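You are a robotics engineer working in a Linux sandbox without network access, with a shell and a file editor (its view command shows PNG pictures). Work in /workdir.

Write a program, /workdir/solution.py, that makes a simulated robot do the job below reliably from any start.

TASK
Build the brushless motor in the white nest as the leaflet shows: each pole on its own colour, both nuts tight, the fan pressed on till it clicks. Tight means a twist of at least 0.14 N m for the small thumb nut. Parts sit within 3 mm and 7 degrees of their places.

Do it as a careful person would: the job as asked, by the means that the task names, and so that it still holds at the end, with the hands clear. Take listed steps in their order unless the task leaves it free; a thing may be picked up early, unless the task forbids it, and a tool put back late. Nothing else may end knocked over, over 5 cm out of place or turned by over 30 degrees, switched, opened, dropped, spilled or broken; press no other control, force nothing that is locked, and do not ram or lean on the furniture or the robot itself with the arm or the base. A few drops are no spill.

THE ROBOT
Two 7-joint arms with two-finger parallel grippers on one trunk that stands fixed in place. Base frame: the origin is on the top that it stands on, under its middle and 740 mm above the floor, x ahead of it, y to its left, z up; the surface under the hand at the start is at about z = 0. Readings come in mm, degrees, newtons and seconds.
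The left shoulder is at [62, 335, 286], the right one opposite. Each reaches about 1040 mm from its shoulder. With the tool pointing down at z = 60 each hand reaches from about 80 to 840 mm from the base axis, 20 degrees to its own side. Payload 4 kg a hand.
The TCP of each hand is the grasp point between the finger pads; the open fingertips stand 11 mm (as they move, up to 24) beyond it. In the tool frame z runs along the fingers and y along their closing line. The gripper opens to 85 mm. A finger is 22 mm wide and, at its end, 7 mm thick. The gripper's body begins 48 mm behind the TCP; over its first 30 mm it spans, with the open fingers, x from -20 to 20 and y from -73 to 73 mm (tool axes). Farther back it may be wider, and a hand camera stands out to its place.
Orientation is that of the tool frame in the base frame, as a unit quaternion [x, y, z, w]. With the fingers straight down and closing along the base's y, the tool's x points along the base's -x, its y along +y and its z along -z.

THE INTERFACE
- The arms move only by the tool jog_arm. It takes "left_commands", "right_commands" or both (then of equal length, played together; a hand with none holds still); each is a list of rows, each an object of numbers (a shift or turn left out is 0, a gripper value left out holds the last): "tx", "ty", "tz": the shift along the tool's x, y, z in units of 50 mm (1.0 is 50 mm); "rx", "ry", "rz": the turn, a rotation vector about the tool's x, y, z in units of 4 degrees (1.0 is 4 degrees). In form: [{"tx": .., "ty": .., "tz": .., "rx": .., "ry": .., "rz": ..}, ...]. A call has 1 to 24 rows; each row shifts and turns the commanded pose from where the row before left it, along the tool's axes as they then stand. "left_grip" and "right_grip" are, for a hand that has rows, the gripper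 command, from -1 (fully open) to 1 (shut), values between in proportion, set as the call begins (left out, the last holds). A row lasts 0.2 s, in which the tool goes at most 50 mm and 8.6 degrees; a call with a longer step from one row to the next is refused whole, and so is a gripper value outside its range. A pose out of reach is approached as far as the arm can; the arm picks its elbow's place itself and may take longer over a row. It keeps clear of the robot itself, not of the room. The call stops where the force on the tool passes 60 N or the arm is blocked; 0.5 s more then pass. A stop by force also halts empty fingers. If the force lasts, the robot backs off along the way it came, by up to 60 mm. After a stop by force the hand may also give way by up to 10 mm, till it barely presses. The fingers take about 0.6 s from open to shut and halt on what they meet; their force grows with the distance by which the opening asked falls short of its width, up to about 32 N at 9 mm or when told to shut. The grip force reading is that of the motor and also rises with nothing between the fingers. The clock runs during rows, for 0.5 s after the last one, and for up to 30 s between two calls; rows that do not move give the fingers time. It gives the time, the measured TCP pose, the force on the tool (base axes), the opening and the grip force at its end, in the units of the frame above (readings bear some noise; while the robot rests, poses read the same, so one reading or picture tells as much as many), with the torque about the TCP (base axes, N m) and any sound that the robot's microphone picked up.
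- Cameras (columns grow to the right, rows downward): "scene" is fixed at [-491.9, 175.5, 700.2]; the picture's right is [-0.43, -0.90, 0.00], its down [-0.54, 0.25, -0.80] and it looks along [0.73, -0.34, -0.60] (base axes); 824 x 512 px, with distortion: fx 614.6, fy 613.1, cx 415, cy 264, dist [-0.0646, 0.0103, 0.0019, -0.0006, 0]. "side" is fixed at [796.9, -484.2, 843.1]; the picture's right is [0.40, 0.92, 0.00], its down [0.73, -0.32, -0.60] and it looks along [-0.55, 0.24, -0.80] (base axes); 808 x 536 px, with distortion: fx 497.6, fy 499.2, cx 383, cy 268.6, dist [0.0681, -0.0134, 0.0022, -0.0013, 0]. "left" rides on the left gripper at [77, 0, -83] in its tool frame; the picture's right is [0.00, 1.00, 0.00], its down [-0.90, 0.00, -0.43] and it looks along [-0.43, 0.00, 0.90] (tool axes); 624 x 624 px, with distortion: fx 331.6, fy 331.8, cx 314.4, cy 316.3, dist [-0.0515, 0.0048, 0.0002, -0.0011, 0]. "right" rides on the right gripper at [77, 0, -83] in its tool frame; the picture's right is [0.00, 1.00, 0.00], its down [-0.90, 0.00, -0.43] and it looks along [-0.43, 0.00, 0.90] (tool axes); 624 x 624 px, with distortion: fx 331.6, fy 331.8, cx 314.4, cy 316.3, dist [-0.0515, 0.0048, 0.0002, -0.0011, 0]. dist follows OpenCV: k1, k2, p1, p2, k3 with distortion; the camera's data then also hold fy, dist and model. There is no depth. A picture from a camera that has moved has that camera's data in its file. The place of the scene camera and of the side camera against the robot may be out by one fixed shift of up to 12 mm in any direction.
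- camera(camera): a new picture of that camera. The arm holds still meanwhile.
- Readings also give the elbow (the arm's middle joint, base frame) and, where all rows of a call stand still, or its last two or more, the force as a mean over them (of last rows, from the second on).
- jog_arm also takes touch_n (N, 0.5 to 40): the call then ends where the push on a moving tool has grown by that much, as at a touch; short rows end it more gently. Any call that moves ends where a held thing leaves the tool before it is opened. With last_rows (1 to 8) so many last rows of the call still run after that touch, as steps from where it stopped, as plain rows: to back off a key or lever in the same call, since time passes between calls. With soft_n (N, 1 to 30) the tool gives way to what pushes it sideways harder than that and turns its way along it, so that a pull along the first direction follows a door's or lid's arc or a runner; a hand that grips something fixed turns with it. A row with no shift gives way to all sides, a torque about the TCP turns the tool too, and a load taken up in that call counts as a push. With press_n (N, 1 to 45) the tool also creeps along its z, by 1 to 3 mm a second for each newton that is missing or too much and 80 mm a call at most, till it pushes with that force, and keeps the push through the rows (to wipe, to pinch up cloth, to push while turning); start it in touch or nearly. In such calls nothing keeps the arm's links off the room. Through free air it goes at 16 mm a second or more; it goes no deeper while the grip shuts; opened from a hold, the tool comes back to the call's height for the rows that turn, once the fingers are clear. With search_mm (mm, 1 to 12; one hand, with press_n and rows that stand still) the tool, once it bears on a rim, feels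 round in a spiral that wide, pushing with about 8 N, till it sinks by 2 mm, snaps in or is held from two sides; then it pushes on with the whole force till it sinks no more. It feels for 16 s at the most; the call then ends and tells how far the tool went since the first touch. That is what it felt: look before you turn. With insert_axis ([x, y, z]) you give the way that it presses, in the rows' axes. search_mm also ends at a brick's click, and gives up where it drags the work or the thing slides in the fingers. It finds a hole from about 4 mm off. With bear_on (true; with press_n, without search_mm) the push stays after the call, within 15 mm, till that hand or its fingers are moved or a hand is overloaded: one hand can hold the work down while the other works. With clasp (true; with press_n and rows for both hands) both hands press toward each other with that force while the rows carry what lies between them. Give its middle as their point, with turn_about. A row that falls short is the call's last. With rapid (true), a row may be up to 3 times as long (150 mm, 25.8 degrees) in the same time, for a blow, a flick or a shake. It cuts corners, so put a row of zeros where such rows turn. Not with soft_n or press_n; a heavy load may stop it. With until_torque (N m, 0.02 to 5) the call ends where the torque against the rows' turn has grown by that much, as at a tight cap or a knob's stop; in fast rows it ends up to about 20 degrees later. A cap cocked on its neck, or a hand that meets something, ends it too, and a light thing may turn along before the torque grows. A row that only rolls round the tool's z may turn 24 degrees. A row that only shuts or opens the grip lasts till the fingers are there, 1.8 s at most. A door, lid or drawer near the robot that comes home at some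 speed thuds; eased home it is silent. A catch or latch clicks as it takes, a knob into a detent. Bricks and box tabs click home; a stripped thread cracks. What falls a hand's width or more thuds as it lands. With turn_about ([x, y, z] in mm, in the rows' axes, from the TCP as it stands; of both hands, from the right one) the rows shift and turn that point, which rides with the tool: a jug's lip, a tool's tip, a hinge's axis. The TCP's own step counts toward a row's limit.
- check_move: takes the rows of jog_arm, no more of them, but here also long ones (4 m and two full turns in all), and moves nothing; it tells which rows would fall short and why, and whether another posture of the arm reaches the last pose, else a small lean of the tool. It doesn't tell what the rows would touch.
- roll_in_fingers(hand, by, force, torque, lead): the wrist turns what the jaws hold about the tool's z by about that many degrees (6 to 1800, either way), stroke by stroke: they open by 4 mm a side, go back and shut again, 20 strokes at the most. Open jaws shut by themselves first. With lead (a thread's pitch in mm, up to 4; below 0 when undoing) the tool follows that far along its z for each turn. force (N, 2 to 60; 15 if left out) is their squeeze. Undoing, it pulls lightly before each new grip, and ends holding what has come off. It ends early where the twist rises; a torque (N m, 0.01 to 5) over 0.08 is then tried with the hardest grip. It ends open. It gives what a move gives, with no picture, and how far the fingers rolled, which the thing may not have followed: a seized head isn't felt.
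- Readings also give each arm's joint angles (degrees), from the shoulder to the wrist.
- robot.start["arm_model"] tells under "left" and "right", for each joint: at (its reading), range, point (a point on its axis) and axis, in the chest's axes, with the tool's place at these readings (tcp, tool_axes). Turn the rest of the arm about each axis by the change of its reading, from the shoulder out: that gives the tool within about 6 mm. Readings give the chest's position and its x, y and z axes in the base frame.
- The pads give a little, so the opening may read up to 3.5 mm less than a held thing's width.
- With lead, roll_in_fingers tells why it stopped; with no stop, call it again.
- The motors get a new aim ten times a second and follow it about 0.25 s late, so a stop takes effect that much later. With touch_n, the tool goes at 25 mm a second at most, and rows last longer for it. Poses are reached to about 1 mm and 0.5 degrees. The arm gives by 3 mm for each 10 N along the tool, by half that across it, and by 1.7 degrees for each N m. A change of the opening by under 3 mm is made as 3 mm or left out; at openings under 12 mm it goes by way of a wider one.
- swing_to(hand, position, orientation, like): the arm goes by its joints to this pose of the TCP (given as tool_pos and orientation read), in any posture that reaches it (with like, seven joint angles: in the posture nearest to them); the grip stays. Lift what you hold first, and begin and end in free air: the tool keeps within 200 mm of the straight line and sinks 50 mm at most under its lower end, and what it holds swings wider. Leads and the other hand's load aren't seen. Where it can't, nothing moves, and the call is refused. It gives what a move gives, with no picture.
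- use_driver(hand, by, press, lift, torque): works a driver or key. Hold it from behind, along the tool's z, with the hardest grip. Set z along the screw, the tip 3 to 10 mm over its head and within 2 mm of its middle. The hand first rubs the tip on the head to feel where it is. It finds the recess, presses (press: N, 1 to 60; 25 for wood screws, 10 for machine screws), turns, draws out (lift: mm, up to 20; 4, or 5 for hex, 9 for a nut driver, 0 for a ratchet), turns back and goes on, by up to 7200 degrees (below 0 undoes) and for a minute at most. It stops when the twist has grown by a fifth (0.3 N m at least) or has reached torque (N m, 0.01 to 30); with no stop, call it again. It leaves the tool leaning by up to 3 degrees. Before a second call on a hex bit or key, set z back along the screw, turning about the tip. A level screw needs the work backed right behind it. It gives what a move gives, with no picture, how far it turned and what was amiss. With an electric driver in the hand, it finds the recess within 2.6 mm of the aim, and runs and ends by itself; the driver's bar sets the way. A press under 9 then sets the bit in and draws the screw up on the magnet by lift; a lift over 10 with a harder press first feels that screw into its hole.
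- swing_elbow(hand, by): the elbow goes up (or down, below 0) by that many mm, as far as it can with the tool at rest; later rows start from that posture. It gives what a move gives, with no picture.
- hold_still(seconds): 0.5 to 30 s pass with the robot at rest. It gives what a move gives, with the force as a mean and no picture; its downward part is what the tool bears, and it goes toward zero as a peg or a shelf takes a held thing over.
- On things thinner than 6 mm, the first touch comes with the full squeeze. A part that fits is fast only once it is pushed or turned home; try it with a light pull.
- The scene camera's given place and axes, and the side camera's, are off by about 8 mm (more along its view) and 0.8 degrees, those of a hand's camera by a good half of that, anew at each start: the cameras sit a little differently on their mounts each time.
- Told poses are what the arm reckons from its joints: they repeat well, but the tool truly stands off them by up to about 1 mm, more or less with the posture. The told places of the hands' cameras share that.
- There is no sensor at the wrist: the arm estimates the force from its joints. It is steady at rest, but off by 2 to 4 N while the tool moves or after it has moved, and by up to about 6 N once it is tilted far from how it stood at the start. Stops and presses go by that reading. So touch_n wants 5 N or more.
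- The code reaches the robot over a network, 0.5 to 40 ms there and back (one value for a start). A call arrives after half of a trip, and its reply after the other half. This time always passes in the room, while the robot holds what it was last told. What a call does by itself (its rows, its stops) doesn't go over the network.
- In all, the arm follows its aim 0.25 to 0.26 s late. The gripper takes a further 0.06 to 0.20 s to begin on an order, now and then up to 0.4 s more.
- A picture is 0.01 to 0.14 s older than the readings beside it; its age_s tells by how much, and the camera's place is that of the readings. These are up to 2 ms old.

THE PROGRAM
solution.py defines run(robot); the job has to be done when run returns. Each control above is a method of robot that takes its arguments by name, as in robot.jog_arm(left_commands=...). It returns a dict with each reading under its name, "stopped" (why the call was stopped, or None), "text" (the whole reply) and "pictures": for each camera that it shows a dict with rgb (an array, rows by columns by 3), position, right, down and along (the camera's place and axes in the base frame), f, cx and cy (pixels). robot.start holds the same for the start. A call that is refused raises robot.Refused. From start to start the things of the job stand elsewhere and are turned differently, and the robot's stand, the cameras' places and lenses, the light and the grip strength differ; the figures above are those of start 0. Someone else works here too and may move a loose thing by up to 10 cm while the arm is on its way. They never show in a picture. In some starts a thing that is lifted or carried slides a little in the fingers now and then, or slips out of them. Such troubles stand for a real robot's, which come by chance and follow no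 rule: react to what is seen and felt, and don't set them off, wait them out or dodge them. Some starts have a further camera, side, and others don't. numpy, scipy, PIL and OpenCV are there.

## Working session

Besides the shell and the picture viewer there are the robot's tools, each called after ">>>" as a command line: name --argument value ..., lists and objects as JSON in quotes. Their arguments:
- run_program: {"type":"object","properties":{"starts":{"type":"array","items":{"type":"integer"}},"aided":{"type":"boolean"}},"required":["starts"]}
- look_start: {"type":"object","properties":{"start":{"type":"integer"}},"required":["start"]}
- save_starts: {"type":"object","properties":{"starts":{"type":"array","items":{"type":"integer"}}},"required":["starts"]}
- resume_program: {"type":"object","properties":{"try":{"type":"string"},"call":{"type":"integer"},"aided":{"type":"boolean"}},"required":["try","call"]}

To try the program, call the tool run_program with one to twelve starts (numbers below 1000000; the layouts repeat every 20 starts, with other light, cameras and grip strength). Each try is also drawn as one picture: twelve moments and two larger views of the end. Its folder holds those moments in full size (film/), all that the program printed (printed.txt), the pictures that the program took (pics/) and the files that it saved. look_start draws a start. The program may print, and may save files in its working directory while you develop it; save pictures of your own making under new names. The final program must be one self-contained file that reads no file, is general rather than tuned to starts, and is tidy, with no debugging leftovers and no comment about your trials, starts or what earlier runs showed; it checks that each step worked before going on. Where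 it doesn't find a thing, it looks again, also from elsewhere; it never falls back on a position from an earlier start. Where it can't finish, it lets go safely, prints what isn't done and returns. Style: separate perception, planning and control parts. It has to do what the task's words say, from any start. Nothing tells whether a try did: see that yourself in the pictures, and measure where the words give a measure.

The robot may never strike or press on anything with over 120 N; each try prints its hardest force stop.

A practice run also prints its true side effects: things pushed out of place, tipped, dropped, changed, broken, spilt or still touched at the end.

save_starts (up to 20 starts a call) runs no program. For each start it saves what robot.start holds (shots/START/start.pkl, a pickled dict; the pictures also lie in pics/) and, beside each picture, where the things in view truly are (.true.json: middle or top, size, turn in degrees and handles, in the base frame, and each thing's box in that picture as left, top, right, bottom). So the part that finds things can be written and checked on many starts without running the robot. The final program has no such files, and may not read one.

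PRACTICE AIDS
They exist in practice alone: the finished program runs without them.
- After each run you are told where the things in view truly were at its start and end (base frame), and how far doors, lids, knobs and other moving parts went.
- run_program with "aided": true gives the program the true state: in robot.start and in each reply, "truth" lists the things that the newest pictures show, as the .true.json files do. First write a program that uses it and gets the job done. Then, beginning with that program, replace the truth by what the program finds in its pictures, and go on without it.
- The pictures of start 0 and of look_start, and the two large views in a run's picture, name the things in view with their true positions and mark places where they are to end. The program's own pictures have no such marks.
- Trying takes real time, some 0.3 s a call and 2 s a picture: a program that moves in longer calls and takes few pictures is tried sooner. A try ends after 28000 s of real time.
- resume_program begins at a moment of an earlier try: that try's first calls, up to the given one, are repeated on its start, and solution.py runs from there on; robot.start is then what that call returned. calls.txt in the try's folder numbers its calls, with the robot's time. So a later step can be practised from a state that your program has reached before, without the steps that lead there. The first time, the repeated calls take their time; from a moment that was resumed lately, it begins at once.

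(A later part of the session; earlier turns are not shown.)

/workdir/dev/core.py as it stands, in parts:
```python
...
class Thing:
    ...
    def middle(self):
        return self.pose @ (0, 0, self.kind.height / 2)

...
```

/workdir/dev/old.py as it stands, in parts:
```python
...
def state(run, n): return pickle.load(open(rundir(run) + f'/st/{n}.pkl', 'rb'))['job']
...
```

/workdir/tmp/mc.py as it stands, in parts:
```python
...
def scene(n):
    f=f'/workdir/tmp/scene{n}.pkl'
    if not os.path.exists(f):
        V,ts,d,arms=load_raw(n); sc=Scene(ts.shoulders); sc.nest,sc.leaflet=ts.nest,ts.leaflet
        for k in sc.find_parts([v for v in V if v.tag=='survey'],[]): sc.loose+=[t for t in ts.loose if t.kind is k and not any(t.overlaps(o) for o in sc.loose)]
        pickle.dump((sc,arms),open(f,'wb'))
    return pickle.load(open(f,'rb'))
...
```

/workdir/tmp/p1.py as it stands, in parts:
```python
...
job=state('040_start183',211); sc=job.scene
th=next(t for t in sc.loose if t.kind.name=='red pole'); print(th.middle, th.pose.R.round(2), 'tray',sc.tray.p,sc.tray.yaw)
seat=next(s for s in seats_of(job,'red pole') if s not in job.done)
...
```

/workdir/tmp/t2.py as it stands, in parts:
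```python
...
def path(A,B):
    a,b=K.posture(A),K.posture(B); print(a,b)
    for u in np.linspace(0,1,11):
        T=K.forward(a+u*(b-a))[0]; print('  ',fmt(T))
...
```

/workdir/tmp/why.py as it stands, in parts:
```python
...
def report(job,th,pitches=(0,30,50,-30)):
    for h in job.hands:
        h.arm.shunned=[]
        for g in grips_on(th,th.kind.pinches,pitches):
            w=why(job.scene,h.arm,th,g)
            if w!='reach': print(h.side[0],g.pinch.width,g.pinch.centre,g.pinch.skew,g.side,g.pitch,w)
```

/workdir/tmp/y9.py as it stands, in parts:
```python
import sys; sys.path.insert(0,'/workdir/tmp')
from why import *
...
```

```bash
cd /workdir; cat src/f_job.py
```

```text
# ======================================================================================
# The job
# ======================================================================================

POST_HEIGHT = 340.0
# Where a hand looks over the bench from: distance and bearing from its shoulder, and its turn.
POSTS = ((200, 80, 60), (260, 0, 60), (200, 0, 90), (420, -40, 0), (260, 20, -90), (200, -60, -60), (200, -120, -90))
# Where it looks at the empty nest from: shift to the side, height and turn.
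NEST_POSTS = ((0, 230, 0), (0, 130, -75), (45, 130, 0), (0, 90, 0), (-45, 130, 0), (0, 130, 75))
# The shifts to try, in this order, where a part catches on the way into its seat.
SHIFTS = [np.zeros(3)] + [radius * heading(angle + 45 * ring) for ring, radius in enumerate((0.9, 1.3, 2.0))
                          for angle in (0, 180, 90, 270)]
FASTENED = (BEARING, NUT, FAN)      # these are pressed or screwed on, and never taken off again
NUT_TORQUE, NUT_LEAD = 0.2, 0.8
PRESS_FORCE = 50.0
MOST_TRIES = 6                      # in a row that bring the motor no further


class Job:
    def __init__(self, robot):
        self.robot = robot
        self.hands = [Hand(robot, side) for side in ("left", "right")]
        self.busy = self.hands[0]
        self.scene = Scene([hand.arm.shoulder for hand in self.hands])
        self.steps = []
        self.done = set()           # the seats whose parts sit as they should
        self.surveys = 0

    def build(self):
        """Works through the leaflet; after any trouble it looks again and goes on from there."""
        tries = most_done = 0
        while tries < MOST_TRIES:
            try:
                self.get_free()
                self.get_ready()
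                for seats in self.steps:
                    self.fill(seats)
                break
            except (Trouble, self.robot.Refused) as trouble:
                print("Trouble:", trouble)
                tries = 1 if len(self.done) > most_done else tries + 1
                most_done = max(most_done, len(self.done))
        self.stand_clear()
        left = [seat.kind.name for seats in self.steps for seat in seats if seat not in self.done]
        print("The motor is built." if self.steps and not left else "Not done: " + (", ".join(left) or "everything"))

    def fill(self, seats):
        """Does one step of the leaflet, and checks it part by part."""
        while waiting := [seat for seat in seats if seat not in self.done]:
            seat = next((seat for seat in waiting if seat in self.scene.seated), None)
            if seat is None:
                plan = self.fetch([seat for seat in waiting if not seat.late] or waiting)
                seat, nest = plan.seat, self.put_in(plan.hand, plan.seat, plan.pose)
            else:
                nest = self.come_over(self.busy, seat)
            if seat.kind is NUT:
                self.tighten(self.busy, nest @ seat.pose)
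            elif seat.kind in FASTENED:
                self.press_home(self.busy, seat, nest)
            self.done.add(seat)
            self.forget_shunned()
            self.check(self.busy, seats, nest)

    def forget_shunned(self):
        for hand in self.hands:
            hand.arm.shunned = []

    # ---- Looking over the bench ----

    def post(self, hand, radius, azimuth, turn=0.0):
        azimuth, turn = azimuth * hand.arm.sign, turn * hand.arm.sign
        return pointing_down(hand.arm.shoulder + radius * heading(azimuth), azimuth + 180 + turn, 10).at_height(POST_HEIGHT)

    def nest_post(self, hand, aside, height, turn):
        yaw = bearing_of(self.scene.nest.p - hand.arm.shoulder) + 180
        return pointing_down(self.scene.nest.p + height * UP + aside * heading(yaw + 90), yaw + turn)

    def park(self, hand):
        hand.travel(self.scene, self.post(hand, 280, 100))

    def use(self, hand):
        """Only one hand is over the bench at a time."""
        if self.busy is not hand:
            self.park(self.busy)
        self.busy = hand

    def look_from(self, hand, poses):
        self.use(hand)
        hand.set_opening(0)
        views = []
        for pose in poses:
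            with contextlib.suppress(NoWay):
                hand.travel(self.scene, pose)
                views.append(hand.look())
        return views

    def in_turn(self):
        return sorted(self.hands, key=lambda hand: hand is not self.busy)

    def survey(self):
        """Pictures of the whole bench, each time from slightly different places."""
        shift = (0, 12, -12, 6, -6)[self.surveys % 5]
        self.surveys += 1
        views = []
        for hand in self.in_turn():
            poses = [self.post(hand, radius, azimuth + shift, turn) for radius, azimuth, turn in POSTS]
            if hand.nest is not None:
                poses.append(self.nest_post(hand, 0, 200, -60 * hand.arm.sign))
            views += self.look_from(hand, poses[::-1] if hand is self.busy and hand.nest else poses)
        return views

    def calibrate(self, hand, views):
        """Finds how the hand's camera truly sits, and with it the nest; gives the new pictures."""
        near = self.look_from(hand, [self.nest_post(hand, *post) for post in NEST_POSTS])
        views = near + [view for view in views if view.mount is hand.mount and view.shows(self.scene.nest @ circle(40, NEST_TOP))]
        hand.mount.true = hand.mount.told
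        fit = fit_pose(NEST.model, self.scene.nest, views, reaches=(20, 14, 10, 8, 8, 8, 5), mount_freedom=(9, 9, 9, 0.5, 0.5, 0.5))
        if len(near) < 4 or fit.score < 0.6:
            raise Trouble("the pictures of the nest do not agree")
        hand.nest = self.scene.nest = fit.pose
        return near

    def get_ready(self):
        """Finds out where everything is."""
        scene = self.scene
        if scene.bare is None:
            for hand in self.hands:
                hand.move(hand.aim.at_height(max(POST_HEIGHT, hand.aim.p[2])))
            self.use(self.hands[1])
        astray = self.examine(self.busy) if self.steps else []
        views = self.survey()
        if scene.bare is None:
            scene.find_nest_and_leaflet(views)
            if scene.nest is None or scene.leaflet is None:
                raise Trouble("the nest or the leaflet was not found")
            for hand in self.in_turn():
                views += self.calibrate(hand, views)[:1]
            scene.find_nest_and_leaflet(views, keep_nest=True)
        if scene.find_parts(views, astray) and self.surveys == 1:
            scene.find_parts(views + self.survey(), astray)
        if not self.steps:
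            flanges = [thing for thing in scene.loose if thing.kind is FRONT_FLANGE]
            if not flanges:
                raise Trouble("the front flange was not found")
            self.steps = leaflet_steps(pocket_colours(flanges[0], views))

    # ---- Taking a part and setting it down ----

    def fetch(self, seats):
        """Takes the part for one of these seats, by way of free places where need be; gives the plan for it."""
        for _ in range(10):
            plan = plan_carry(self.scene, self.hands, self.busy, seats)
            if plan is None:
                self.forget_shunned()
                raise Trouble(f"no {seats[0].kind.name} was found that a hand can take")
            try:
                if not self.approach(plan.hand, plan.thing, plan.grip):
                    continue
                self.reach(plan.hand, plan.thing, plan.grip)
            except NoWay:
                continue
            if plan.pushes:
                self.push(plan.hand, plan.thing, plan.pose)
                continue
            self.take(plan.hand, plan.thing, plan.grip)
            if plan.seat is not None:
                return plan
            self.set_down(plan.hand, plan.pose)
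        raise Trouble(f"the {seats[0].kind.name} would not come into a good grip")

    def approach(self, hand, thing, grip):
        """Goes near a thing and looks at it; tells whether it lies as the plan took it to."""
        self.use(hand)
        hand.set_opening(grip.opening)
        hand.travel(self.scene, grip.approach(thing))
        view = hand.look()
        doubt = 1.3 if grip.pitch > -25 else 3      # from low down, a part looks much the same either way up
        fit = self.scene.fit_thing(thing, [view], self.scene.in_front(thing, view), (12, 8, 5, 3, 2), doubt)
        if fit.score < 0.45 or fit.length < 30:
            raise Trouble(f"the {thing.kind.name} is not where it was")
        before, thing.pose = thing.pose, true_to_tabs(thing.kind, fit.pose, view)
        return norm(thing.pose.p - before.p) < 5 and norm(rotvec(thing.pose.R @ before.R.T)) < 8

    def reach(self, hand, thing, grip):
        hand.move(grip.approach(thing))
        try:
            hand.reach_down(grip.tool(thing))
        except NoWay:
            hand.move(grip.approach(thing))
            raise

    def push(self, hand, thing, pose):
        """Slides a thing over the mat to about this pose."""
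        start, shift = hand.pose, (pose.p - thing.pose.p) * (1, 1, 0)
        hand.move(hand.aim.shifted(shift), 5, touch_n=10)
        thing.pose = self.scene.on_floor(Thing(thing.kind, thing.pose.shifted(0.95 * (hand.pose.p - start.p)))).pose
        hand.move(hand.pose.shifted(-4 * shift / norm(shift)))
        hand.move(hand.aim.raised(thing.points[:, 2].max() + 15), 15)

    def take(self, hand, thing, grip):
        if not hand.close_on(grip.pinch.width):
            raise Trouble(f"the fingers did not close on the {thing.kind.name}")
        hand.load, hand.stance = grip.held(thing, hand.pose), thing.kind.resting(thing.pose.R)
        self.scene.loose.remove(thing)
        self.measure_load(hand, hand.look(), lifted=False)
        hand.move(hand.aim.raised(35 if thing.kind is ROTOR else 14))

    def measure_load(self, hand, view, lifted):
        """Finds how the part sits in the fingers: closing shifts it sideways, and later it may sink or turn."""
        def fit_from(sunk, *freedom):
            return fit_pose(load.kind.outlines(pose), pose.raised(-sunk), [view], (*freedom, 0, 0, 2), (8, 6, 4, 2.5, 2),
                            axes=upright((0, 0, 0), view.tool.yaw).R)

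        load, pose = hand.load, view.tool @ hand.load.pose
        fit, enough = fit_from(0, 0.15, 0.1, 3) if lifted else fit_from(0, 2, 0.5, 0.1), 0.4
        if lifted and fit.score < 0.35:     # it has slid a long way
            fits = [fit_from(sunk, 1.5, 0.1, 3) for sunk in np.arange(0, overlap(load), 5)]
            fit, enough = max(fits, key=lambda fit: fit.score), 0.55
        if fit.score > enough:
            load.pose = view.tool.inv @ true_to_tabs(load.kind, fit.pose, view)

    def carry(self, hand, pose, others):
        """Brings the held part over a pose or, where no way leads there, over one of the others; gives that pose."""
        for _ in range(6):
            if pose := pose or easiest_end(self.scene, hand, others):
                with contextlib.suppress(NoWay):
                    hand.travel(self.scene, hover_pose(self.scene, hand.load, pose))
                    return pose
            pose = None
        raise Trouble(f"no way was found for the {hand.load.kind.name}")

    def set_down(self, hand, pose=None):
        """Sets the held part down on the mat, at this pose or any free one."""
        pose = self.carry(hand, pose, places_aside(self.scene, hand))
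        self.measure_load(hand, hand.look(), lifted=True)
        hand.home_in((pose @ hand.load.pose.inv).raised(5))
        if not hand.feel_down(12, step=1.0):
            raise Trouble(f"the {hand.load.kind.name} did not touch the mat")
        self.scene.loose.append(Thing(hand.load.kind, landing(hand.load.kind, pose)))
        depth = fingertip(0) - (hand.load.points[:, 2].min() - 8)
        hand.release(12)
        hand.move(hand.aim @ Pose((0, 0, -depth)), 15)

    # ---- Fitting a part ----

    def put_in(self, hand, seat, pose):
        """Puts the held part into its seat; gives the nest's pose as the hand finds it from there."""
        scene = self.scene
        pose = self.carry(hand, pose, seat.poses(scene.nest))
        view = hand.look()
        self.measure_load(hand, view, lifted=True)
        nest = scene.nest_in([view], hand.nest, Thing(seat.kind, view.tool @ hand.load.pose))
        pose = nest @ scene.nest.inv @ pose
        for either in self.hands:
            either.sounds = ""
        self.lower(hand, seat, pose, nest)
        scene.seated[seat] = Thing(seat.kind, pose)
        if seat.kind is not NUT:
            hand.release(6)
        return nest

    def lower(self, hand, seat, pose, nest):
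        """Lowers the held part to a pose, feeling about where it catches on the way."""
        height, play, rest = seat.entry + 3, seat.play, hand.force[2]
        tool = pose @ hand.load.pose.inv
        if any(map(seat.adjoins, self.scene.seated)):
            # The gap is wider further out. The fingertips land on the neighbours, and the pole slides on by itself.
            hand.home_in(tool.shifted(3 * nest.R @ seat.pose.R[:, 0]).raised(height))
            hand.feel_down(height - 17)
            height, play = hand.pose.p[2] - tool.p[2], 13
        for shift in SHIFTS:
            hand.home_in(tool.shifted(shift).raised(height))
            hand.feel_down(height + 3)
            started = seat.kind is BEARING and hand.push_to(tool.shifted(shift), 14, rest) > 1
            height = hand.pose.p[2] - tool.p[2]
            if started or height < play:
                return
            hand.move(hand.pose.raised(2))
            self.measure_load(hand, hand.look(), lifted=True)
            tool, height = pose @ hand.load.pose.inv, height + 1
        raise Trouble(f"the {seat.kind.name} does not go into its seat")

    def come_over(self, hand, seat):
        """Goes above a part that is in its seat but not yet fast; gives the nest's pose as found from there."""
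        above = self.nest_post(hand, 0, seat.pose.p[2] + seat.entry + seat.kind.height + 40, 0)
        hand.travel(self.scene, above.shifted(self.scene.nest.R @ seat.pose.p * (1, 1, 0)))
        return self.scene.nest_in([hand.look()], hand.nest)

    def tighten(self, hand, place):
        """Runs a nut down its stud till the twist is reached twice in a row."""
        if hand.load is not None:
            hand.roll(by=270, lead=NUT_LEAD, torque=NUT_TORQUE)
        tight = 0
        for _ in range(10):
            hand.set_opening(30)
            hand.reach_down(pointing_down(place @ (0, 0, fingertip(20) + 3), hand.pose.yaw))
            tight = tight + 1 if "torque" in hand.roll(by=540, lead=NUT_LEAD, torque=NUT_TORQUE) else 0
            if tight == 2:
                return
            if hand.opening < 10:
                break
        raise Trouble("the nut does not get tight")

    def press_home(self, hand, seat, nest):
        """Presses the bearing down with a fingertip on each side of the shaft, or the fan by its hub."""
        kind, opening = seat.kind, 10 if seat.kind is BEARING else 0
        tool = Pose(nest @ seat.pose @ (0, 0, kind.height + fingertip(opening)), hand.aim.R)
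        hand.move(hand.pose.at_height(tool.p[2] + seat.entry + 5), 15)
        hand.set_opening(opening)
        hand.home_in(tool.raised(seat.entry + 2))
        rest = hand.force[2]
        hand.feel_down(seat.entry + 5)
        hand.push_to(tool, PRESS_FORCE, rest)
        if abs(hand.pose.p[2] - tool.p[2]) > 2.5:
            raise Trouble(f"the {kind.name} did not go home")
        if kind is FAN and not any(either.sounds for either in self.hands):
            raise Trouble("the fan did not click")

    # ---- Checking the motor ----

    def check(self, hand, seats, nest):
        """Takes the fingers up off the motor and makes sure that the parts of this step sit right."""
        top = max(thing.points[:, 2].max() for thing in self.scene.built)
        hand.move(hand.pose.at_height(max(hand.pose.p[2] + 5, top + fingertip(0) + 12)), 15)
        view, done = hand.look(), set(self.done)
        if not all(shows_in_place(seat.kind, nest @ seat.pose, view) for seat in done.intersection(seats)):
            self.examine(hand, seats)
            if not done <= self.done:
                raise Trouble(f"a {next(iter(done - self.done)).kind.name} is not in its seat")

    def examine(self, hand, seats=None):
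        """Inspects the step in hand and sets leaning poles upright; gives the parts that are astray even so."""
        seats = seats or next((seats for seats in self.steps if not self.done.issuperset(seats)), self.steps[-1])
        nest, astray = self.inspect(hand, seats)
        leaning = [seat for seat, thing in astray.items() if thing.kind in POLES.values() and thing.bottom < 50
                   and all(other.kind is not ROTOR for other in self.scene.built)]
        for seat in leaning:
            self.straighten(hand, seat, nest)
        return list((self.inspect(hand, seats)[1] if leaning else astray).values())

    def inspect(self, hand, seats):
        """Looks at the motor from three sides, at one step and at what shows below it.

        Gives the nest's pose, and for each seat on which a part sits askew that part.
        """
        scene = self.scene
        top = max(seat.pose.p[2] + seat.entry + seat.kind.height for seat in [*scene.seated, *seats])
        views = self.look_from(hand, [self.nest_post(hand, 0, top + 32, turn) for turn in (0, -75, 75)])
        if len(views) < 2:
            raise Trouble("the motor could not be looked at")
        nest, astray = scene.nest_in(views, hand.nest), {}
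        for seats in self.steps[self.steps.index(seats)::-1]:
            found = {seat: find_over(seat.kind, nest @ seat.pose, seat.entry, views) for seat in seats}
            for seat, pose in found.items():
                if thing := self.judge(seat, nest @ seat.pose, pose):
                    astray[seat] = thing
            if any(found.values()) and seats[0].kind is not ROTOR:
                break
        return nest, astray

    def judge(self, seat, place, pose):
        """Notes whether a seat is filled, from the pose at which its part was seen; gives a part that is astray."""
        kind = seat.kind
        home = pose is not None and displacement(kind, pose, place) < 2.8
        started = pose is not None and kind in FASTENED and norm(pose.p[:2] - place.p[:2]) < 2.5
        if not home:
            self.done.discard(seat)
        elif kind not in FASTENED:
            self.done.add(seat)
        if home or started:
            self.scene.seated[seat] = Thing(kind, place)
            return None
        self.scene.seated.pop(seat, None)
        top = kind.height * UP
        return pose and Thing(kind, upright(pose @ top - top, pose.yaw))

    def straighten(self, hand, seat, nest):
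        """Pushes a pole that leans outwards back upright, slowly, with the pad of one open finger."""
        outwards = nest.R @ seat.pose.R[:, 0]
        turn = wrap(bearing_of(outwards) + 90 - self.nest_post(hand, 0, 0, 0).yaw, 180)
        tool = Pose(nest @ (0, 0, 64 + fingertip(85)) - 42.5 * outwards, self.nest_post(hand, 0, 0, turn).R)
        hand.set_opening(85)
        hand.travel(self.scene, tool.shifted(50 * outwards).raised(60))
        hand.reach_down(tool.shifted(50 * outwards))
        hand.move(tool.shifted(25.3 * outwards), 1, touch_n=8)
        hand.move(tool.shifted(35 * outwards), 3)
        hand.move(hand.aim.raised(60), 15)

    # ---- Getting out of trouble ----

    def get_free(self):
        """Takes the working hand up and empties it, so that the bench can be looked over."""
        hand = self.busy
        hand.jog([{}, {}])
        if hand.load is None:
            hand.set_opening(max(hand.opening + 4, min(hand.width + 6, hand.opening + 18)))
        lowest = hand.pose.p[2] - fingertip(0) - (0 if hand.load is None else hand.load.kind.height)
        hand.move(hand.pose.raised(max(135 - lowest, 0)), 15)
        if hand.load is not None:
            self.set_down(hand)

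    def stand_clear(self):
        with contextlib.suppress(Trouble, self.robot.Refused):
            self.get_free()
            self.park(self.busy)


def run(robot):
    Job(robot).build()
```

```bash
cd /workdir; cat > tmp/w16.py <<'E'
import sys; sys.path.insert(0,'/workdir/tmp')
from why import *; from old import *
for n in (362,409,455,502):
    job=state('043_start216',n)
    print('==',n,[ (t.kind.name, t.middle.round(1), round(t.pose.tilt), round(t.pose.yaw)) for t in job.scene.loose if t.middle[0]<60])
    th=[t for t in job.scene.loose if t.kind.name=='red pole']
    if th:
        report(job,th[0],pitches=(20,30,40,50,60,70))
E
python3 tmp/w16.py 2>&1 | cut -c1-330 | head -120
```

```text
== 362 [('rear flange', array([-129.2, -243.9,    4.6]), 0, -210), ('red pole', array([-86.5,  39.2,  18.1]), 0, -259), ('thumb nut', array([42.2, 62.3,  6.4]), 0, -1)]
l 12 [ 0.  0. 32.] 0.0 1 20  [body-thing 28.4 body z 58.2 fing z 25.0 at -17.0 line -17.4 post -10.7 lift -17.4] [body-thing 26.5 body z 57.7 fing z 24.5 at -17.0 line -17.0 post -11.2 lift -17.4]
l 12 [ 0.  0. 32.] 0.0 1 30  [body-thing 27.2 body z 53.2 fing z 23.9 at -15.0 line -15.0 post -4.1 lift -17.3] [body-thing 25.1 body z 52.7 fing z 23.5 at -15.0 line -15.0 post -4.3 lift -17.3]
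l 12 [ 0.  0. 32.] 0.0 1 40  [body-thing 26.2 body z 47.6 fing z 22.9 at -4.6 line -5.6 post 4.7 lift -15.9] [body-thing 24.0 body z 47.2 fing z 22.5 at -4.5 line -5.3 post 6.4 lift -15.9]
l 12 [ 0.  0. 32.] 0.0 1 50  [body-thing 25.3 body z 41.4 fing z 22.2 at 2.3 line 2.3 post 14.2 lift -13.1] [body-thing 23.0 body z 41.1 fing z 21.9 at 2.4 line 2.4 post 15.7 lift -13.1]
l 12 [ 0.  0. 32.] 0.0 1 60  [body-thing 24.8 body z 35.0 fing z 21.8 at 12.7 line 12.5 post 23.5 lift -6.6] [body-thing 22.4 body z 34.8 fing z 21.6 at 12.7 line 12.5 post 24.7 lift -6.6]
l 12 [ 0.  0. 32.] 0.0 1 70  [body-thing 24.8 body z 28.6 fing z 21.6 at 21.7 line 21.7 post 32.6 lift -0.9] [body-thing 22.4 body z 28.4 fing z 21.4 at 21.8 line 21.8 post 33.6 lift -0.9]
l 12 [ 0.  0. 32.] 0.0 -1 20  [body-thing 28.4 body z 58.2 fing z 25.0 at -17.0 line -19.2 post -18.5 lift -17.5] [body-thing 26.5 body z 57.7 fing z 24.5 at -17.0 line -18.9 post -18.7 lift -17.5]
l 12 [ 0.  0. 32.] 0.0 -1 70  [body-thing 24.8 body z 28.6 fing z 21.6 at -20.8 line -22.8 post -21.3 lift -22.6] [body-thing 22.4 body z 28.4 fing z 21.4 at -21.6 line -22.6 post -21.5 lift -22.6]
l 12 [ 0.  0. 22.] 0 1 20  [body-thing 20.1 body z 48.2 fing z 15.0 at -16.4 line -17.2 post -9.8 lift -17.0] [body-thing 17.6 body z 47.7 fing z 14.5 at -16.4 line -16.7 post -10.2 lift -17.0]
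l 12 [ 0.  0. 22.] 0 1 30  [body-thing 19.6 body z 43.2 fing z 13.9 at -15.7 line -15.7 post -0.0 lift -15.7] [body-thing 16.9 body z 42.7 fing z 13.5 at -15.7 line -15.7 post 0.0 lift -15.7]
l 12 [ 0.  0. 22.] 0 1 40  [body-thing 19.6 body z 37.6 fing z 12.9 at -2.5 line -2.5 post 10.5 lift -13.1] [body-thing 17.0 body z 37.2 fing z 12.5 at -2.5 line -2.5 post 12.4 lift -13.1]
l 12 [ 0.  0. 22.] 0 1 50  [body-thing 19.8 body z 31.4 fing z 12.2 at 9.3 line 9.3 post 21.5 lift -9.0] [body-thing 17.0 body z 31.1 fing z 11.9 at 9.3 line 9.3 post 22.9 lift -9.0]
l 12 [ 0.  0. 22.] 0 1 60  [body-thing 20.7 body z 25.0 fing z 11.8 at 21.1 line 21.1 post 32.0 lift -2.1] [body-thing 18.1 body z 24.8 fing z 11.6 at 21.1 line 21.1 post 33.0 lift -2.1]
l 12 [ 0.  0. 22.] 0 1 70  [body-thing 21.7 body z 18.6 fing z 11.6 at 25.4 line 25.4 post 30.9 lift 4.6] [body-thing 19.0 body z 18.4 fing z 11.4 at 27.1 line 27.1 post 30.7 lift 4.6]
l 12 [ 0.  0. 22.] 0 -1 20  [body-thing 20.1 body z 48.2 fing z 15.0 at -16.4 line -19.4 post -19.3 lift -17.0] [body-thing 17.6 body z 47.7 fing z 14.5 at -16.4 line -19.4 post -19.3 lift -17.0]
l 12 [ 0.  0. 22.] 0 -1 70  [body-thing 21.7 body z 18.6 fing z 11.6 at -22.6 line -22.9 post -21.9 lift -22.6] [body-thing 19.0 body z 18.4 fing z 11.4 at -22.6 line -23.0 post -21.7 lift -22.6]
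l 12 [ 0.  0. 22.] 20 1 20  [body-thing 19.1 body z 48.2 fing z 15.0 at -16.6 line -17.3 post -15.5 lift -17.4]
l 12 [ 0.  0. 22.] -20 1 20  [body-thing 19.1 body z 48.2 fing z 15.0 at -15.4 line -15.4 post -2.1 lift -16.6]
l 12 [ 0.  0. 22.] -20 1 30  [body-thing 18.8 body z 43.2 fing z 13.9 at -2.2 line -2.2 post 7.9 lift -12.5]
l 12 [ 0.  0. 22.] -20 1 40  [body-thing 18.8 body z 37.6 fing z 12.9 at 8.7 line 8.7 post 19.0 lift -5.9]
l 12 [ 0.  0. 22.] -20 1 50  [body-thing 19.2 body z 31.4 fing z 12.2 at 19.0 line 18.9 post 29.5 lift 0.4]
l 12 [ 0.  0. 22.] -20 1 60  [body-thing 20.2 body z 25.0 fing z 11.8 at 28.1 line 28.1 post 39.5 lift 6.0]
l 12 [ 0.  0. 22.] -20 -1 20  [body-thing 19.1 body z 48.2 fing z 15.0 at -16.7 line -18.5 post -17.2 lift -19.8]
l 12 [ 0.  0. 22.] -20 -1 30  [body-thing 18.8 body z 43.2 fing z 13.9 at -17.0 line -18.6 post -18.1 lift -17.7]
l 24 [ 2.6  0.  22. ] 0.0 1 20  [body-thing 21.8 body z 49.0 fing z 15.8 at -17.3 line -19.3 post -18.1 lift -20.0] [body-thing 19.0 body z 48.1 fing z 14.9 at -17.3 line -18.9 post -18.9 lift -20.0]
l 24 [ 2.6  0.  22. ] 0.0 1 30  [body-thing 21.8 body z 43.9 fing z 14.7 at -22.0 line -22.0 post -18.6 lift -22.5] [body-thing 19.1 body z 43.1 fing z 13.8 at -22.3 line -22.3 post -18.0 lift -22.5]
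l 24 [ 2.6  0.  27. ] 0.0 1 20  [body-thing 26.0 body z 54.0 fing z 20.8 at -16.6 line -19.6 post -18.5 lift -19.4] [body-thing 23.5 body z 53.1 fing z 19.9 at -16.6 line -19.5 post -19.5 lift -19.4]
l 24 [ 2.6  0.  27. ] 0.0 1 30  [body-thing 25.5 body z 48.9 fing z 19.7 at -22.3 line -22.3 post -18.4 lift -19.9] [body-thing 23.0 body z 48.1 fing z 18.8 at -19.9 line -19.9 post -18.9 lift -19.9]
l 24 [ 2.6  0.  15. ] 0.0 1 20  [body-thing 16.4 body z 42.0 fing z 8.8 at -19.0 line -19.8 post -17.3 lift -19.5] [body-thing 13.2 body z 41.1 fing z 7.9 at -17.8 line -19.0 post -17.2 lift -19.5] [body-thing 13.2 body z 41.1 fing z 7.9 at -17.8 line -19.0 post -17.2 lift -19.5] [body-thing 15.9 body z 44.3 fing z 11.1 at -17.8
l 24 [ 2.6  0.  15. ] 0.0 1 30  [body-thing 16.8 body z 36.9 fing z 7.7 at -22.6 line -22.6 post -18.4 lift -22.3] [body-thing 13.4 body z 36.1 fing z 6.8 at -22.4 line -22.4 post -19.4 lift -22.3] [body-thing 13.4 body z 36.1 fing z 6.8 at -22.4 line -22.4 post -19.4 lift -22.3] [body-thing 16.7 body z 40.3 fing z 11.0 at -20.9
r 12 [ 0.  0. 32.] 0.0 1 20  [body-thing 28.4 body z 58.2 fing z 25.0 at -17.0 line -17.4 post -10.7 lift -17.4] [body-thing 26.5 body z 57.7 fing z 24.5 at -17.0 line -17.0 post -11.2 lift -17.4]
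r 12 [ 0.  0. 32.] 0.0 1 30  [body-thing 27.2 body z 53.2 fing z 23.9 at -15.0 line -15.0 post -4.1 lift -17.3] [body-thing 25.1 body z 52.7 fing z 23.5 at -15.0 line -15.0 post -4.3 lift -17.3]
r 12 [ 0.  0. 32.] 0.0 1 40  [body-thing 26.2 body z 47.6 fing z 22.9 at -4.6 line -5.6 post 4.7 lift -15.9] [body-thing 24.0 body z 47.2 fing z 22.5 at -4.5 line -5.3 post 6.4 lift -15.9]
r 12 [ 0.  0. 32.] 0.0 1 50  [body-thing 25.3 body z 41.4 fing z 22.2 at 2.3 line 2.3 post 14.2 lift -13.1] [body-thing 23.0 body z 41.1 fing z 21.9 at 2.4 line 2.4 post 15.7 lift -13.1]
r 12 [ 0.  0. 32.] 0.0 1 60  [body-thing 24.8 body z 35.0 fing z 21.8 at 12.7 line 12.5 post 23.5 lift -6.6] [body-thing 22.4 body z 34.8 fing z 21.6 at 12.7 line 12.5 post 24.7 lift -6.6]
r 12 [ 0.  0. 32.] 0.0 1 70  [body-thing 24.8 body z 28.6 fing z 21.6 at 21.7 line 21.7 post 32.6 lift -0.9] [body-thing 22.4 body z 28.4 fing z 21.4 at 21.8 line 21.8 post 33.6 lift -0.9]
r 12 [ 0.  0. 32.] 0.0 -1 20  [body-thing 28.4 body z 58.2 fing z 25.0 at -17.0 line -19.2 post -18.5 lift -17.5] [body-thing 26.5 body z 57.7 fing z 24.5 at -17.0 line -18.9 post -18.7 lift -17.5]
r 12 [ 0.  0. 32.] 0.0 -1 30  [body-thing 27.2 body z 53.2 fing z 23.9 at -18.0 line -19.5 post -19.4 lift -19.8] [body-thing 25.1 body z 52.7 fing z 23.5 at -18.0 line -19.5 post -19.4 lift -19.8]
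r 12 [ 0.  0. 32.] 0.0 -1 40  [body-thing 26.2 body z 47.6 fing z 22.9 at -19.3 line -19.7 post -17.4 lift -19.6] [body-thing 24.0 body z 47.2 fing z 22.5 at -19.4 line -19.4 post -16.4 lift -19.6]
r 12 [ 0.  0. 32.] 0.0 -1 50  [body-thing 25.3 body z 41.4 fing z 22.2 at -22.3 line -22.7 post -19.7 lift -22.5] [body-thing 23.0 body z 41.1 fing z 21.9 at -22.3 line -22.7 post -17.4 lift -22.5]
r 12 [ 0.  0. 32.] 0.0 -1 60  [body-thing 24.8 body z 35.0 fing z 21.8 at -21.0 line -22.8 post -22.8 lift -22.3] [body-thing 22.4 body z 34.8 fing z 21.6 at -21.8 line -22.9 post -22.6 lift -22.3]
r 12 [ 0.  0. 22.] 0 1 20  [body-thing 20.1 body z 48.2 fing z 15.0 at -16.4 line -17.2 post -9.8 lift -17.0] [body-thing 17.6 body z 47.7 fing z 14.5 at -16.4 line -16.7 post -10.2 lift -17.0]
r 12 [ 0.  0. 22.] 0 1 30  [body-thing 19.6 body z 43.2 fing z 13.9 at -15.7 line -15.7 post -0.0 lift -15.7] [body-thing 16.9 body z 42.7 fing z 13.5 at -15.7 line -15.7 post 0.0 lift -15.7]
r 12 [ 0.  0. 22.] 0 1 40  [body-thing 19.6 body z 37.6 fing z 12.9 at -2.5 line -2.5 post 10.5 lift -13.1] [body-thing 17.0 body z 37.2 fing z 12.5 at -2.5 line -2.5 post 12.4 lift -13.1]
r 12 [ 0.  0. 22.] 0 1 50  [body-thing 19.8 body z 31.4 fing z 12.2 at 9.3 line 9.3 post 21.5 lift -9.0] [body-thing 17.0 body z 31.1 fing z 11.9 at 9.3 line 9.3 post 22.9 lift -9.0]
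r 12 [ 0.  0. 22.] 0 1 60  [body-thing 20.7 body z 25.0 fing z 11.8 at 21.1 line 21.1 post 32.0 lift -2.1] [body-thing 18.1 body z 24.8 fing z 11.6 at 21.1 line 21.1 post 33.0 lift -2.1]
r 12 [ 0.  0. 22.] 0 1 70  [body-thing 21.7 body z 18.6 fing z 11.6 at 25.4 line 25.4 post 30.9 lift 4.6] [body-thing 19.0 body z 18.4 fing z 11.4 at 27.1 line 27.1 post 30.7 lift 4.6]
r 12 [ 0.  0. 22.] 0 -1 20  [body-thing 20.1 body z 48.2 fing z 15.0 at -16.4 line -19.4 post -19.3 lift -17.0] [body-thing 17.6 body z 47.7 fing z 14.5 at -16.4 line -19.4 post -19.3 lift -17.0]
r 12 [ 0.  0. 22.] 0 -1 30  [body-thing 19.6 body z 43.2 fing z 13.9 at -17.3 line -19.6 post -17.6 lift -19.8] [body-thing 16.9 body z 42.7 fing z 13.5 at -17.3 line -19.6 post -17.5 lift -19.8]
r 12 [ 0.  0. 22.] 0 -1 40  [body-thing 19.6 body z 37.6 fing z 12.9 at -22.2 line -22.7 post -18.8 lift -22.2] [body-thing 17.0 body z 37.2 fing z 12.5 at -22.2 line -22.8 post -16.6 lift -22.2]
r 12 [ 0.  0. 22.] 0 -1 50  [body-thing 19.8 body z 31.4 fing z 12.2 at -22.2 line -23.0 post -22.9 lift -22.5] [body-thing 17.0 body z 31.1 fing z 11.9 at -22.2 line -22.9 post -22.7 lift -22.5]
r 12 [ 0.  0. 22.] 0 -1 60  [body-thing 20.7 body z 25.0 fing z 11.8 at -21.9 line -22.6 post -21.9 lift -22.9] [body-thing 18.1 body z 24.8 fing z 11.6 at -22.6 line -22.7 post -21.7 lift -22.9]
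r 12 [ 0.  0. 22.] 20 1 20  [body-thing 19.1 body z 48.2 fing z 15.0 at -16.6 line -17.3 post -15.5 lift -17.4]
r 12 [ 0.  0. 22.] 20 1 30  [body-thing 18.8 body z 43.2 fing z 13.9 at -17.0 line -17.2 post -13.1 lift -17.4]
r 12 [ 0.  0. 22.] 20 1 40  [body-thing 18.8 body z 37.6 fing z 12.9 at -14.0 line -14.0 post -0.9 lift -17.4]
r 12 [ 0.  0. 22.] 20 1 50  [body-thing 19.2 body z 31.4 fing z 12.2 at -4.1 line -4.1 post 12.3 lift -13.4]
r 12 [ 0.  0. 22.] 20 1 60  [body-thing 20.2 body z 25.0 fing z 11.8 at 8.5 line 8.5 post 24.5 lift -7.8]
r 12 [ 0.  0. 22.] 20 -1 20  [body-thing 19.1 body z 48.2 fing z 15.0 at -15.9 line -18.6 post -18.6 lift -17.0]
r 12 [ 0.  0. 22.] 20 -1 30  [body-thing 18.8 body z 43.2 fing z 13.9 at -22.1 line -22.1 post -13.4 lift -19.4]
r 12 [ 0.  0. 22.] 20 -1 40  [body-thing 18.8 body z 37.6 fing z 12.9 at -22.9 line -22.9 post -2.9 lift -22.3]
r 12 [ 0.  0. 22.] 20 -1 50  [body-thing 19.2 body z 31.4 fing z 12.2 at -22.7 line -22.7 post -3.2 lift -22.8]
r 12 [ 0.  0. 22.] 20 -1 60  [body-thing 20.2 body z 25.0 fing z 11.8 at -21.7 line -21.7 post -0.6 lift -21.7]
r 12 [ 0.  0. 22.] 20 -1 70  [body-thing 21.3 body z 18.6 fing z 11.6 at -22.2 line -22.2 post 1.2 lift -21.9]
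r 12 [ 0.  0. 22.] -20 1 20  [body-thing 19.1 body z 48.2 fing z 15.0 at -15.4 line -15.4 post -19.0 lift -16.6]
r 12 [ 0.  0. 22.] -20 1 30  [body-thing 18.8 body z 43.2 fing z 13.9 at -2.2 line -2.2 post 5.2 lift -12.5]
r 12 [ 0.  0. 22.] -20 1 40  [body-thing 18.8 body z 37.6 fing z 12.9 at 8.7 line 8.7 post 19.0 lift -5.9]
r 12 [ 0.  0. 22.] -20 1 50  [body-thing 19.2 body z 31.4 fing z 12.2 at 19.0 line 18.9 post 29.5 lift 0.4]
r 12 [ 0.  0. 22.] -20 1 60  [body-thing 20.2 body z 25.0 fing z 11.8 at 28.1 line 28.1 post 39.5 lift 6.0]
r 12 [ 0.  0. 22.] -20 -1 20  [body-thing 19.1 body z 48.2 fing z 15.0 at -16.7 line -18.5 post -17.2 lift -19.8]
r 12 [ 0.  0. 22.] -20 -1 30  [body-thing 18.8 body z 43.2 fing z 13.9 at -17.0 line -18.6 post -18.1 lift -17.7]
== 409 [('rear flange', array([-129.6, -244.3,    5. ]), 0, -211), ('red pole', array([-86.4,  38.4,  18.1]), 0, -264), ('thumb nut', array([42.6, 62.3,  6.4]), 0, -3)]
l 12 [ 0.  0. 32.] 0.0 1 20  [body-thing 28.4 body z 58.2 fing z 24.9 at -16.6 line -17.4 post -10.0 lift -17.3] [body-thing 26.5 body z 57.7 fing z 24.4 at -16.6 line -16.9 post -9.9 lift -17.3]
l 12 [ 0.  0. 32.] 0.0 1 30  [body-thing 27.2 body z 53.2 fing z 23.9 at -12.4 line -12.4 post -1.9 lift -17.3] [body-thing 25.1 body z 52.7 fing z 23.4 at -12.4 line -12.4 post -1.2 lift -17.3]
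l 12 [ 0.  0. 32.] 0.0 1 40  [body-thing 26.2 body z 47.5 fing z 22.9 at -2.9 line -3.2 post 6.8 lift -15.9] [body-thing 24.0 body z 47.1 fing z 22.5 at -2.6 line -3.7 post 7.8 lift -15.9]
l 12 [ 0.  0. 32.] 0.0 1 50  [body-thing 25.3 body z 41.4 fing z 22.2 at 4.7 line 4.4 post 15.8 lift -10.0] [body-thing 23.0 body z 41.1 fing z 21.9 at 4.6 line 4.6 post 17.3 lift -10.0]
l 12 [ 0.  0. 32.] 0.0 1 60  [body-thing 24.8 body z 35.0 fing z 21.8 at 14.1 line 14.1 post 24.9 lift -4.4] [body-thing 22.4 body z 34.7 fing z 21.5 at 14.0 line 14.0 post 26.0 lift -4.4]
l 12 [ 0.  0. 32.] 0.0 1 70  [body-thing 24.8 body z 28.5 fing z 21.6 at 22.7 line 22.7 post 34.0 lift -0.4] [body-thing 22.4 body z 28.3 fing z 21.4 at 22.7 line 22.7 post 34.9 lift -0.4]
l 12 [ 0.  0. 32.] 0.0 -1 20  [body-thing 28.4 body z 58.2 fing z 24.9 at -18.5 line -19.2 post -19.2 lift -18.8] [body-thing 26.5 body z 57.7 fing z 24.4 at -18.5 line -19.2 post -19.2 lift -18.8]
l 12 [ 0.  0. 22.] 0 1 20  [body-thing 20.1 body z 48.2 fing z 14.9 at -16.3 line -17.2 post -9.7 lift -16.9] [body-thing 17.6 body z 47.7 fing z 14.4 at -16.3 line -16.7 post -10.2 lift -16.9]
l 12 [ 0.  0. 22.] 0 1 30  [body-thing 19.6 body z 43.2 fing z 13.9 at -12.8 line -12.8 post 1.4 lift -15.7] [body-thing 16.9 body z 42.7 fing z 13.4 at -12.8 line -12.8 post 3.1 lift -15.7]
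l 12 [ 0.  0. 22.] 0 1 40  [body-thing 19.6 body z 37.5 fing z 12.9 at 0.3 line 0.3 post 12.5 lift -12.2] [body-thing 17.0 body z 37.1 fing z 12.5 at 0.3 line 0.3 post 14.0 lift -12.2]
l 12 [ 0.  0. 22.] 0 1 50  [body-thing 19.8 body z 31.4 fing z 12.2 at 12.2 line 12.0 post 23.2 lift -6.6] [body-thing 17.0 body z 31.1 fing z 11.9 at 12.1 line 11.9 post 24.5 lift -6.6]
l 12 [ 0.  0. 22.] 0 1 60  [body-thing 20.7 body z 25.0 fing z 11.8 at 22.7 line 22.7 post 33.3 lift 0.6] [body-thing 18.1 body z 24.7 fing z 11.5 at 22.7 line 22.7 post 34.3 lift 0.6]
l 12 [ 0.  0. 22.] 0 1 70  [body-thing 21.7 body z 18.5 fing z 11.6 at 26.3 line 26.3 post 30.9 lift 5.9] [body-thing 19.0 body z 18.3 fing z 11.4 at 27.6 line 27.6 post 30.7 lift 5.9]
l 12 [ 0.  0. 22.] 0 -1 20  [body-thing 20.1 body z 48.2 fing z 14.9 at -19.1 line -19.6 post -19.6 lift -19.1] [body-thing 17.6 body z 47.7 fing z 14.4 at -19.1 line -19.8 post -19.8 lift -19.1]
l 12 [ 0.  0. 22.] 20 1 20  [body-thing 19.1 body z 48.2 fing z 14.9 at -16.3 line -17.2 post -15.5 lift -17.5]
l 12 [ 0.  0. 22.] 20 1 30  [body-thing 18.8 body z 43.2 fing z 13.9 at -17.0 line -17.2 post -10.3 lift -17.5]
l 12 [ 0.  0. 22.] -20 1 20  [body-thing 19.1 body z 48.2 fing z 14.9 at -14.3 line -14.3 post -0.1 lift -14.5]
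l 12 [ 0.  0. 22.] -20 1 30  [body-thing 18.8 body z 43.2 fing z 13.9 at -0.5 line -0.5 post 9.5 lift -10.0]
l 12 [ 0.  0. 22.] -20 1 40  [body-thing 18.8 body z 37.5 fing z 12.9 at 10.3 line 10.3 post 20.3 lift -4.2]
l 12 [ 0.  0. 22.] -20 1 50  [body-thing 19.2 body z 31.4 fing z 12.2 at 20.4 line 20.4 post 30.7 lift 2.2]
l 12 [ 0.  0. 22.] -20 1 60  [body-thing 20.2 body z 25.0 fing z 11.8 at 29.2 line 29.2 post 40.8 lift 7.5]
l 12 [ 0.  0. 22.] -20 -1 20  [body-thing 19.1 body z 48.2 fing z 14.9 at -19.1 line -19.7 post -19.7 lift -19.1]
l 12 [ 0.  0. 22.] -20 -1 30  [body-thing 18.8 body z 43.2 fing z 13.9 at -17.0 line -19.4 post -19.4 lift -17.5]
l 24 [ 2.6  0.  22. ] 0.0 1 20  [body-thing 21.8 body z 49.0 fing z 15.7 at -18.5 line -19.3 post -20.5 lift -17.4] [body-thing 19.0 body z 48.1 fing z 14.8 at -17.4 line -18.6 post -20.5 lift -17.4]
l 24 [ 2.6  0.  22. ] 0.0 1 30  [body-thing 21.8 body z 43.9 fing z 14.6 at -22.0 line -22.0 post -18.0 lift -20.3] [body-thing 19.1 body z 43.1 fing z 13.8 at -22.1 line -22.1 post -17.5 lift -20.3]
l 24 [ 2.6  0.  27. ] 0.0 1 20  [body-thing 26.0 body z 54.0 fing z 20.7 at -16.7 line -19.5 post -21.0 lift -17.2] [body-thing 23.5 body z 53.1 fing z 19.8 at -16.7 line -18.7 post -21.0 lift -17.2]
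l 24 [ 2.6  0.  27. ] 0.0 1 30  [body-thing 25.5 body z 48.9 fing z 19.6 at -21.8 line -21.8 post -18.4 lift -19.3] [body-thing 23.0 body z 48.1 fing z 18.8 at -18.8 line -19.2 post -18.4 lift -19.3]
l 24 [ 2.6  0.  15. ] 0.0 1 20  [body-thing 16.4 body z 42.0 fing z 8.7 at -21.0 line -21.0 post -19.7 lift -18.2] [body-thing 13.2 body z 41.1 fing z 7.8 at -19.7 line -19.7 post -19.7 lift -18.2] [body-thing 13.2 body z 41.1 fing z 7.8 at -19.7 line -19.7 post -19.7 lift -18.2] [body-thing 15.9 body z 44.3 fing z 11.1 at -18.1
r 12 [ 0.  0. 32.] 0.0 1 20  [body-thing 28.4 body z 58.2 fing z 24.9 at -16.6 line -17.4 post -10.0 lift -17.3] [body-thing 26.5 body z 57.7 fing z 24.4 at -16.6 line -16.9 post -9.9 lift -17.3]
r 12 [ 0.  0. 32.] 0.0 1 30  [body-thing 27.2 body z 53.2 fing z 23.9 at -12.4 line -12.4 post -1.9 lift -17.3] [body-thing 25.1 body z 52.7 fing z 23.4 at -12.4 line -12.4 post -1.2 lift -17.3]
r 12 [ 0.  0. 32.] 0.0 1 40  [body-thing 26.2 body z 47.5 fing z 22.9 at -2.9 line -3.2 post 6.8 lift -15.9] [body-thing 24.0 body z 47.1 fing z 22.5 at -2.6 line -3.7 post 7.8 lift -15.9]
r 12 [ 0.  0. 32.] 0.0 1 50  [body-thing 25.3 body z 41.4 fing z 22.2 at 4.7 line 4.4 post 15.8 lift -10.0] [body-thing 23.0 body z 41.1 fing z 21.9 at 4.6 line 4.6 post 17.3 lift -10.0]
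r 12 [ 0.  0. 32.] 0.0 1 60  [body-thing 24.8 body z 35.0 fing z 21.8 at 14.1 line 14.1 post 24.9 lift -4.4] [body-thing 22.4 body z 34.7 fing z 21.5 at 14.0 line 14.0 post 26.0 lift -4.4]
r 12 [ 0.  0. 32.] 0.0 1 70  [body-thing 24.8 body z 28.5 fing z 21.6 at 22.7 line 22.7 post 34.0 lift -0.4] [body-thing 22.4 body z 28.3 fing z 21.4 at 22.7 line 22.7 post 34.9 lift -0.4]
r 12 [ 0.  0. 32.] 0.0 -1 20  [body-thing 28.4 body z 58.2 fing z 24.9 at -18.5 line -19.2 post -19.2 lift -18.8] [body-thing 26.5 body z 57.7 fing z 24.4 at -18.5 line -19.2 post -19.2 lift -18.8]
r 12 [ 0.  0. 32.] 0.0 -1 30  [body-thing 27.2 body z 53.2 fing z 23.9 at -17.4 line -19.5 post -18.1 lift -19.0] [body-thing 25.1 body z 52.7 fing z 23.4 at -17.5 line -19.7 post -19.7 lift -19.0]
r 12 [ 0.  0. 32.] 0.0 -1 40  [body-thing 26.2 body z 47.5 fing z 22.9 at -17.3 line -18.3 post -18.3 lift -17.7] [body-thing 24.0 body z 47.1 fing z 22.5 at -17.3 line -18.7 post -18.7 lift -17.7]
r 12 [ 0.  0. 32.] 0.0 -1 50  [body-thing 25.3 body z 41.4 fing z 22.2 at -22.3 line -22.8 post -17.1 lift -22.3] [body-thing 23.0 body z 41.1 fing z 21.9 at -22.3 line -22.8 post -17.6 lift -22.3]
r 12 [ 0.  0. 22.] 0 1 20  [body-thing 20.1 body z 48.2 fing z 14.9 at -16.3 line -17.2 post -9.7 lift -16.9] [body-thing 17.6 body z 47.7 fing z 14.4 at -16.3 line -16.7 post -10.2 lift -16.9]
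r 12 [ 0.  0. 22.] 0 1 30  [body-thing 19.6 body z 43.2 fing z 13.9 at -12.8 line -12.8 post 1.4 lift -15.7] [body-thing 16.9 body z 42.7 fing z 13.4 at -12.8 line -12.8 post 3.1 lift -15.7]
r 12 [ 0.  0. 22.] 0 1 40  [body-thing 19.6 body z 37.5 fing z 12.9 at 0.3 line 0.3 post 12.5 lift -12.2] [body-thing 17.0 body z 37.1 fing z 12.5 at 0.3 line 0.3 post 14.0 lift -12.2]
r 12 [ 0.  0. 22.] 0 1 50  [body-thing 19.8 body z 31.4 fing z 12.2 at 12.2 line 12.0 post 23.2 lift -6.6] [body-thing 17.0 body z 31.1 fing z 11.9 at 12.1 line 11.9 post 24.5 lift -6.6]
r 12 [ 0.  0. 22.] 0 1 60  [body-thing 20.7 body z 25.0 fing z 11.8 at 22.7 line 22.7 post 33.3 lift 0.6] [body-thing 18.1 body z 24.7 fing z 11.5 at 22.7 line 22.7 post 34.3 lift 0.6]
r 12 [ 0.  0. 22.] 0 1 70  [body-thing 21.7 body z 18.5 fing z 11.6 at 26.3 line 26.3 post 30.9 lift 5.9] [body-thing 19.0 body z 18.3 fing z 11.4 at 27.6 line 27.6 post 30.7 lift 5.9]
r 12 [ 0.  0. 22.] 0 -1 20  [body-thing 20.1 body z 48.2 fing z 14.9 at -19.1 line -19.6 post -19.6 lift -19.1] [body-thing 17.6 body z 47.7 fing z 14.4 at -19.1 line -19.8 post -19.8 lift -19.1]
r 12 [ 0.  0. 22.] 0 -1 30  [body-thing 19.6 body z 43.2 fing z 13.9 at -18.2 line -19.3 post -16.6 lift -19.0] [body-thing 16.9 body z 42.7 fing z 13.4 at -18.2 line -19.3 post -17.1 lift -19.0]
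r 12 [ 0.  0. 22.] 0 -1 40  [body-thing 19.6 body z 37.5 fing z 12.9 at -23.0 line -23.0 post -17.4 lift -23.0] [body-thing 17.0 body z 37.1 fing z 12.5 at -23.0 line -23.0 post -17.0 lift -23.0]
r 12 [ 0.  0. 22.] 0 -1 50  [body-thing 19.8 body z 31.4 fing z 12.2 at -22.2 line -23.0 post -23.0 lift -22.3] [body-thing 17.0 body z 31.1 fing z 11.9 at -22.2 line -22.9 post -22.7 lift -22.3]
```

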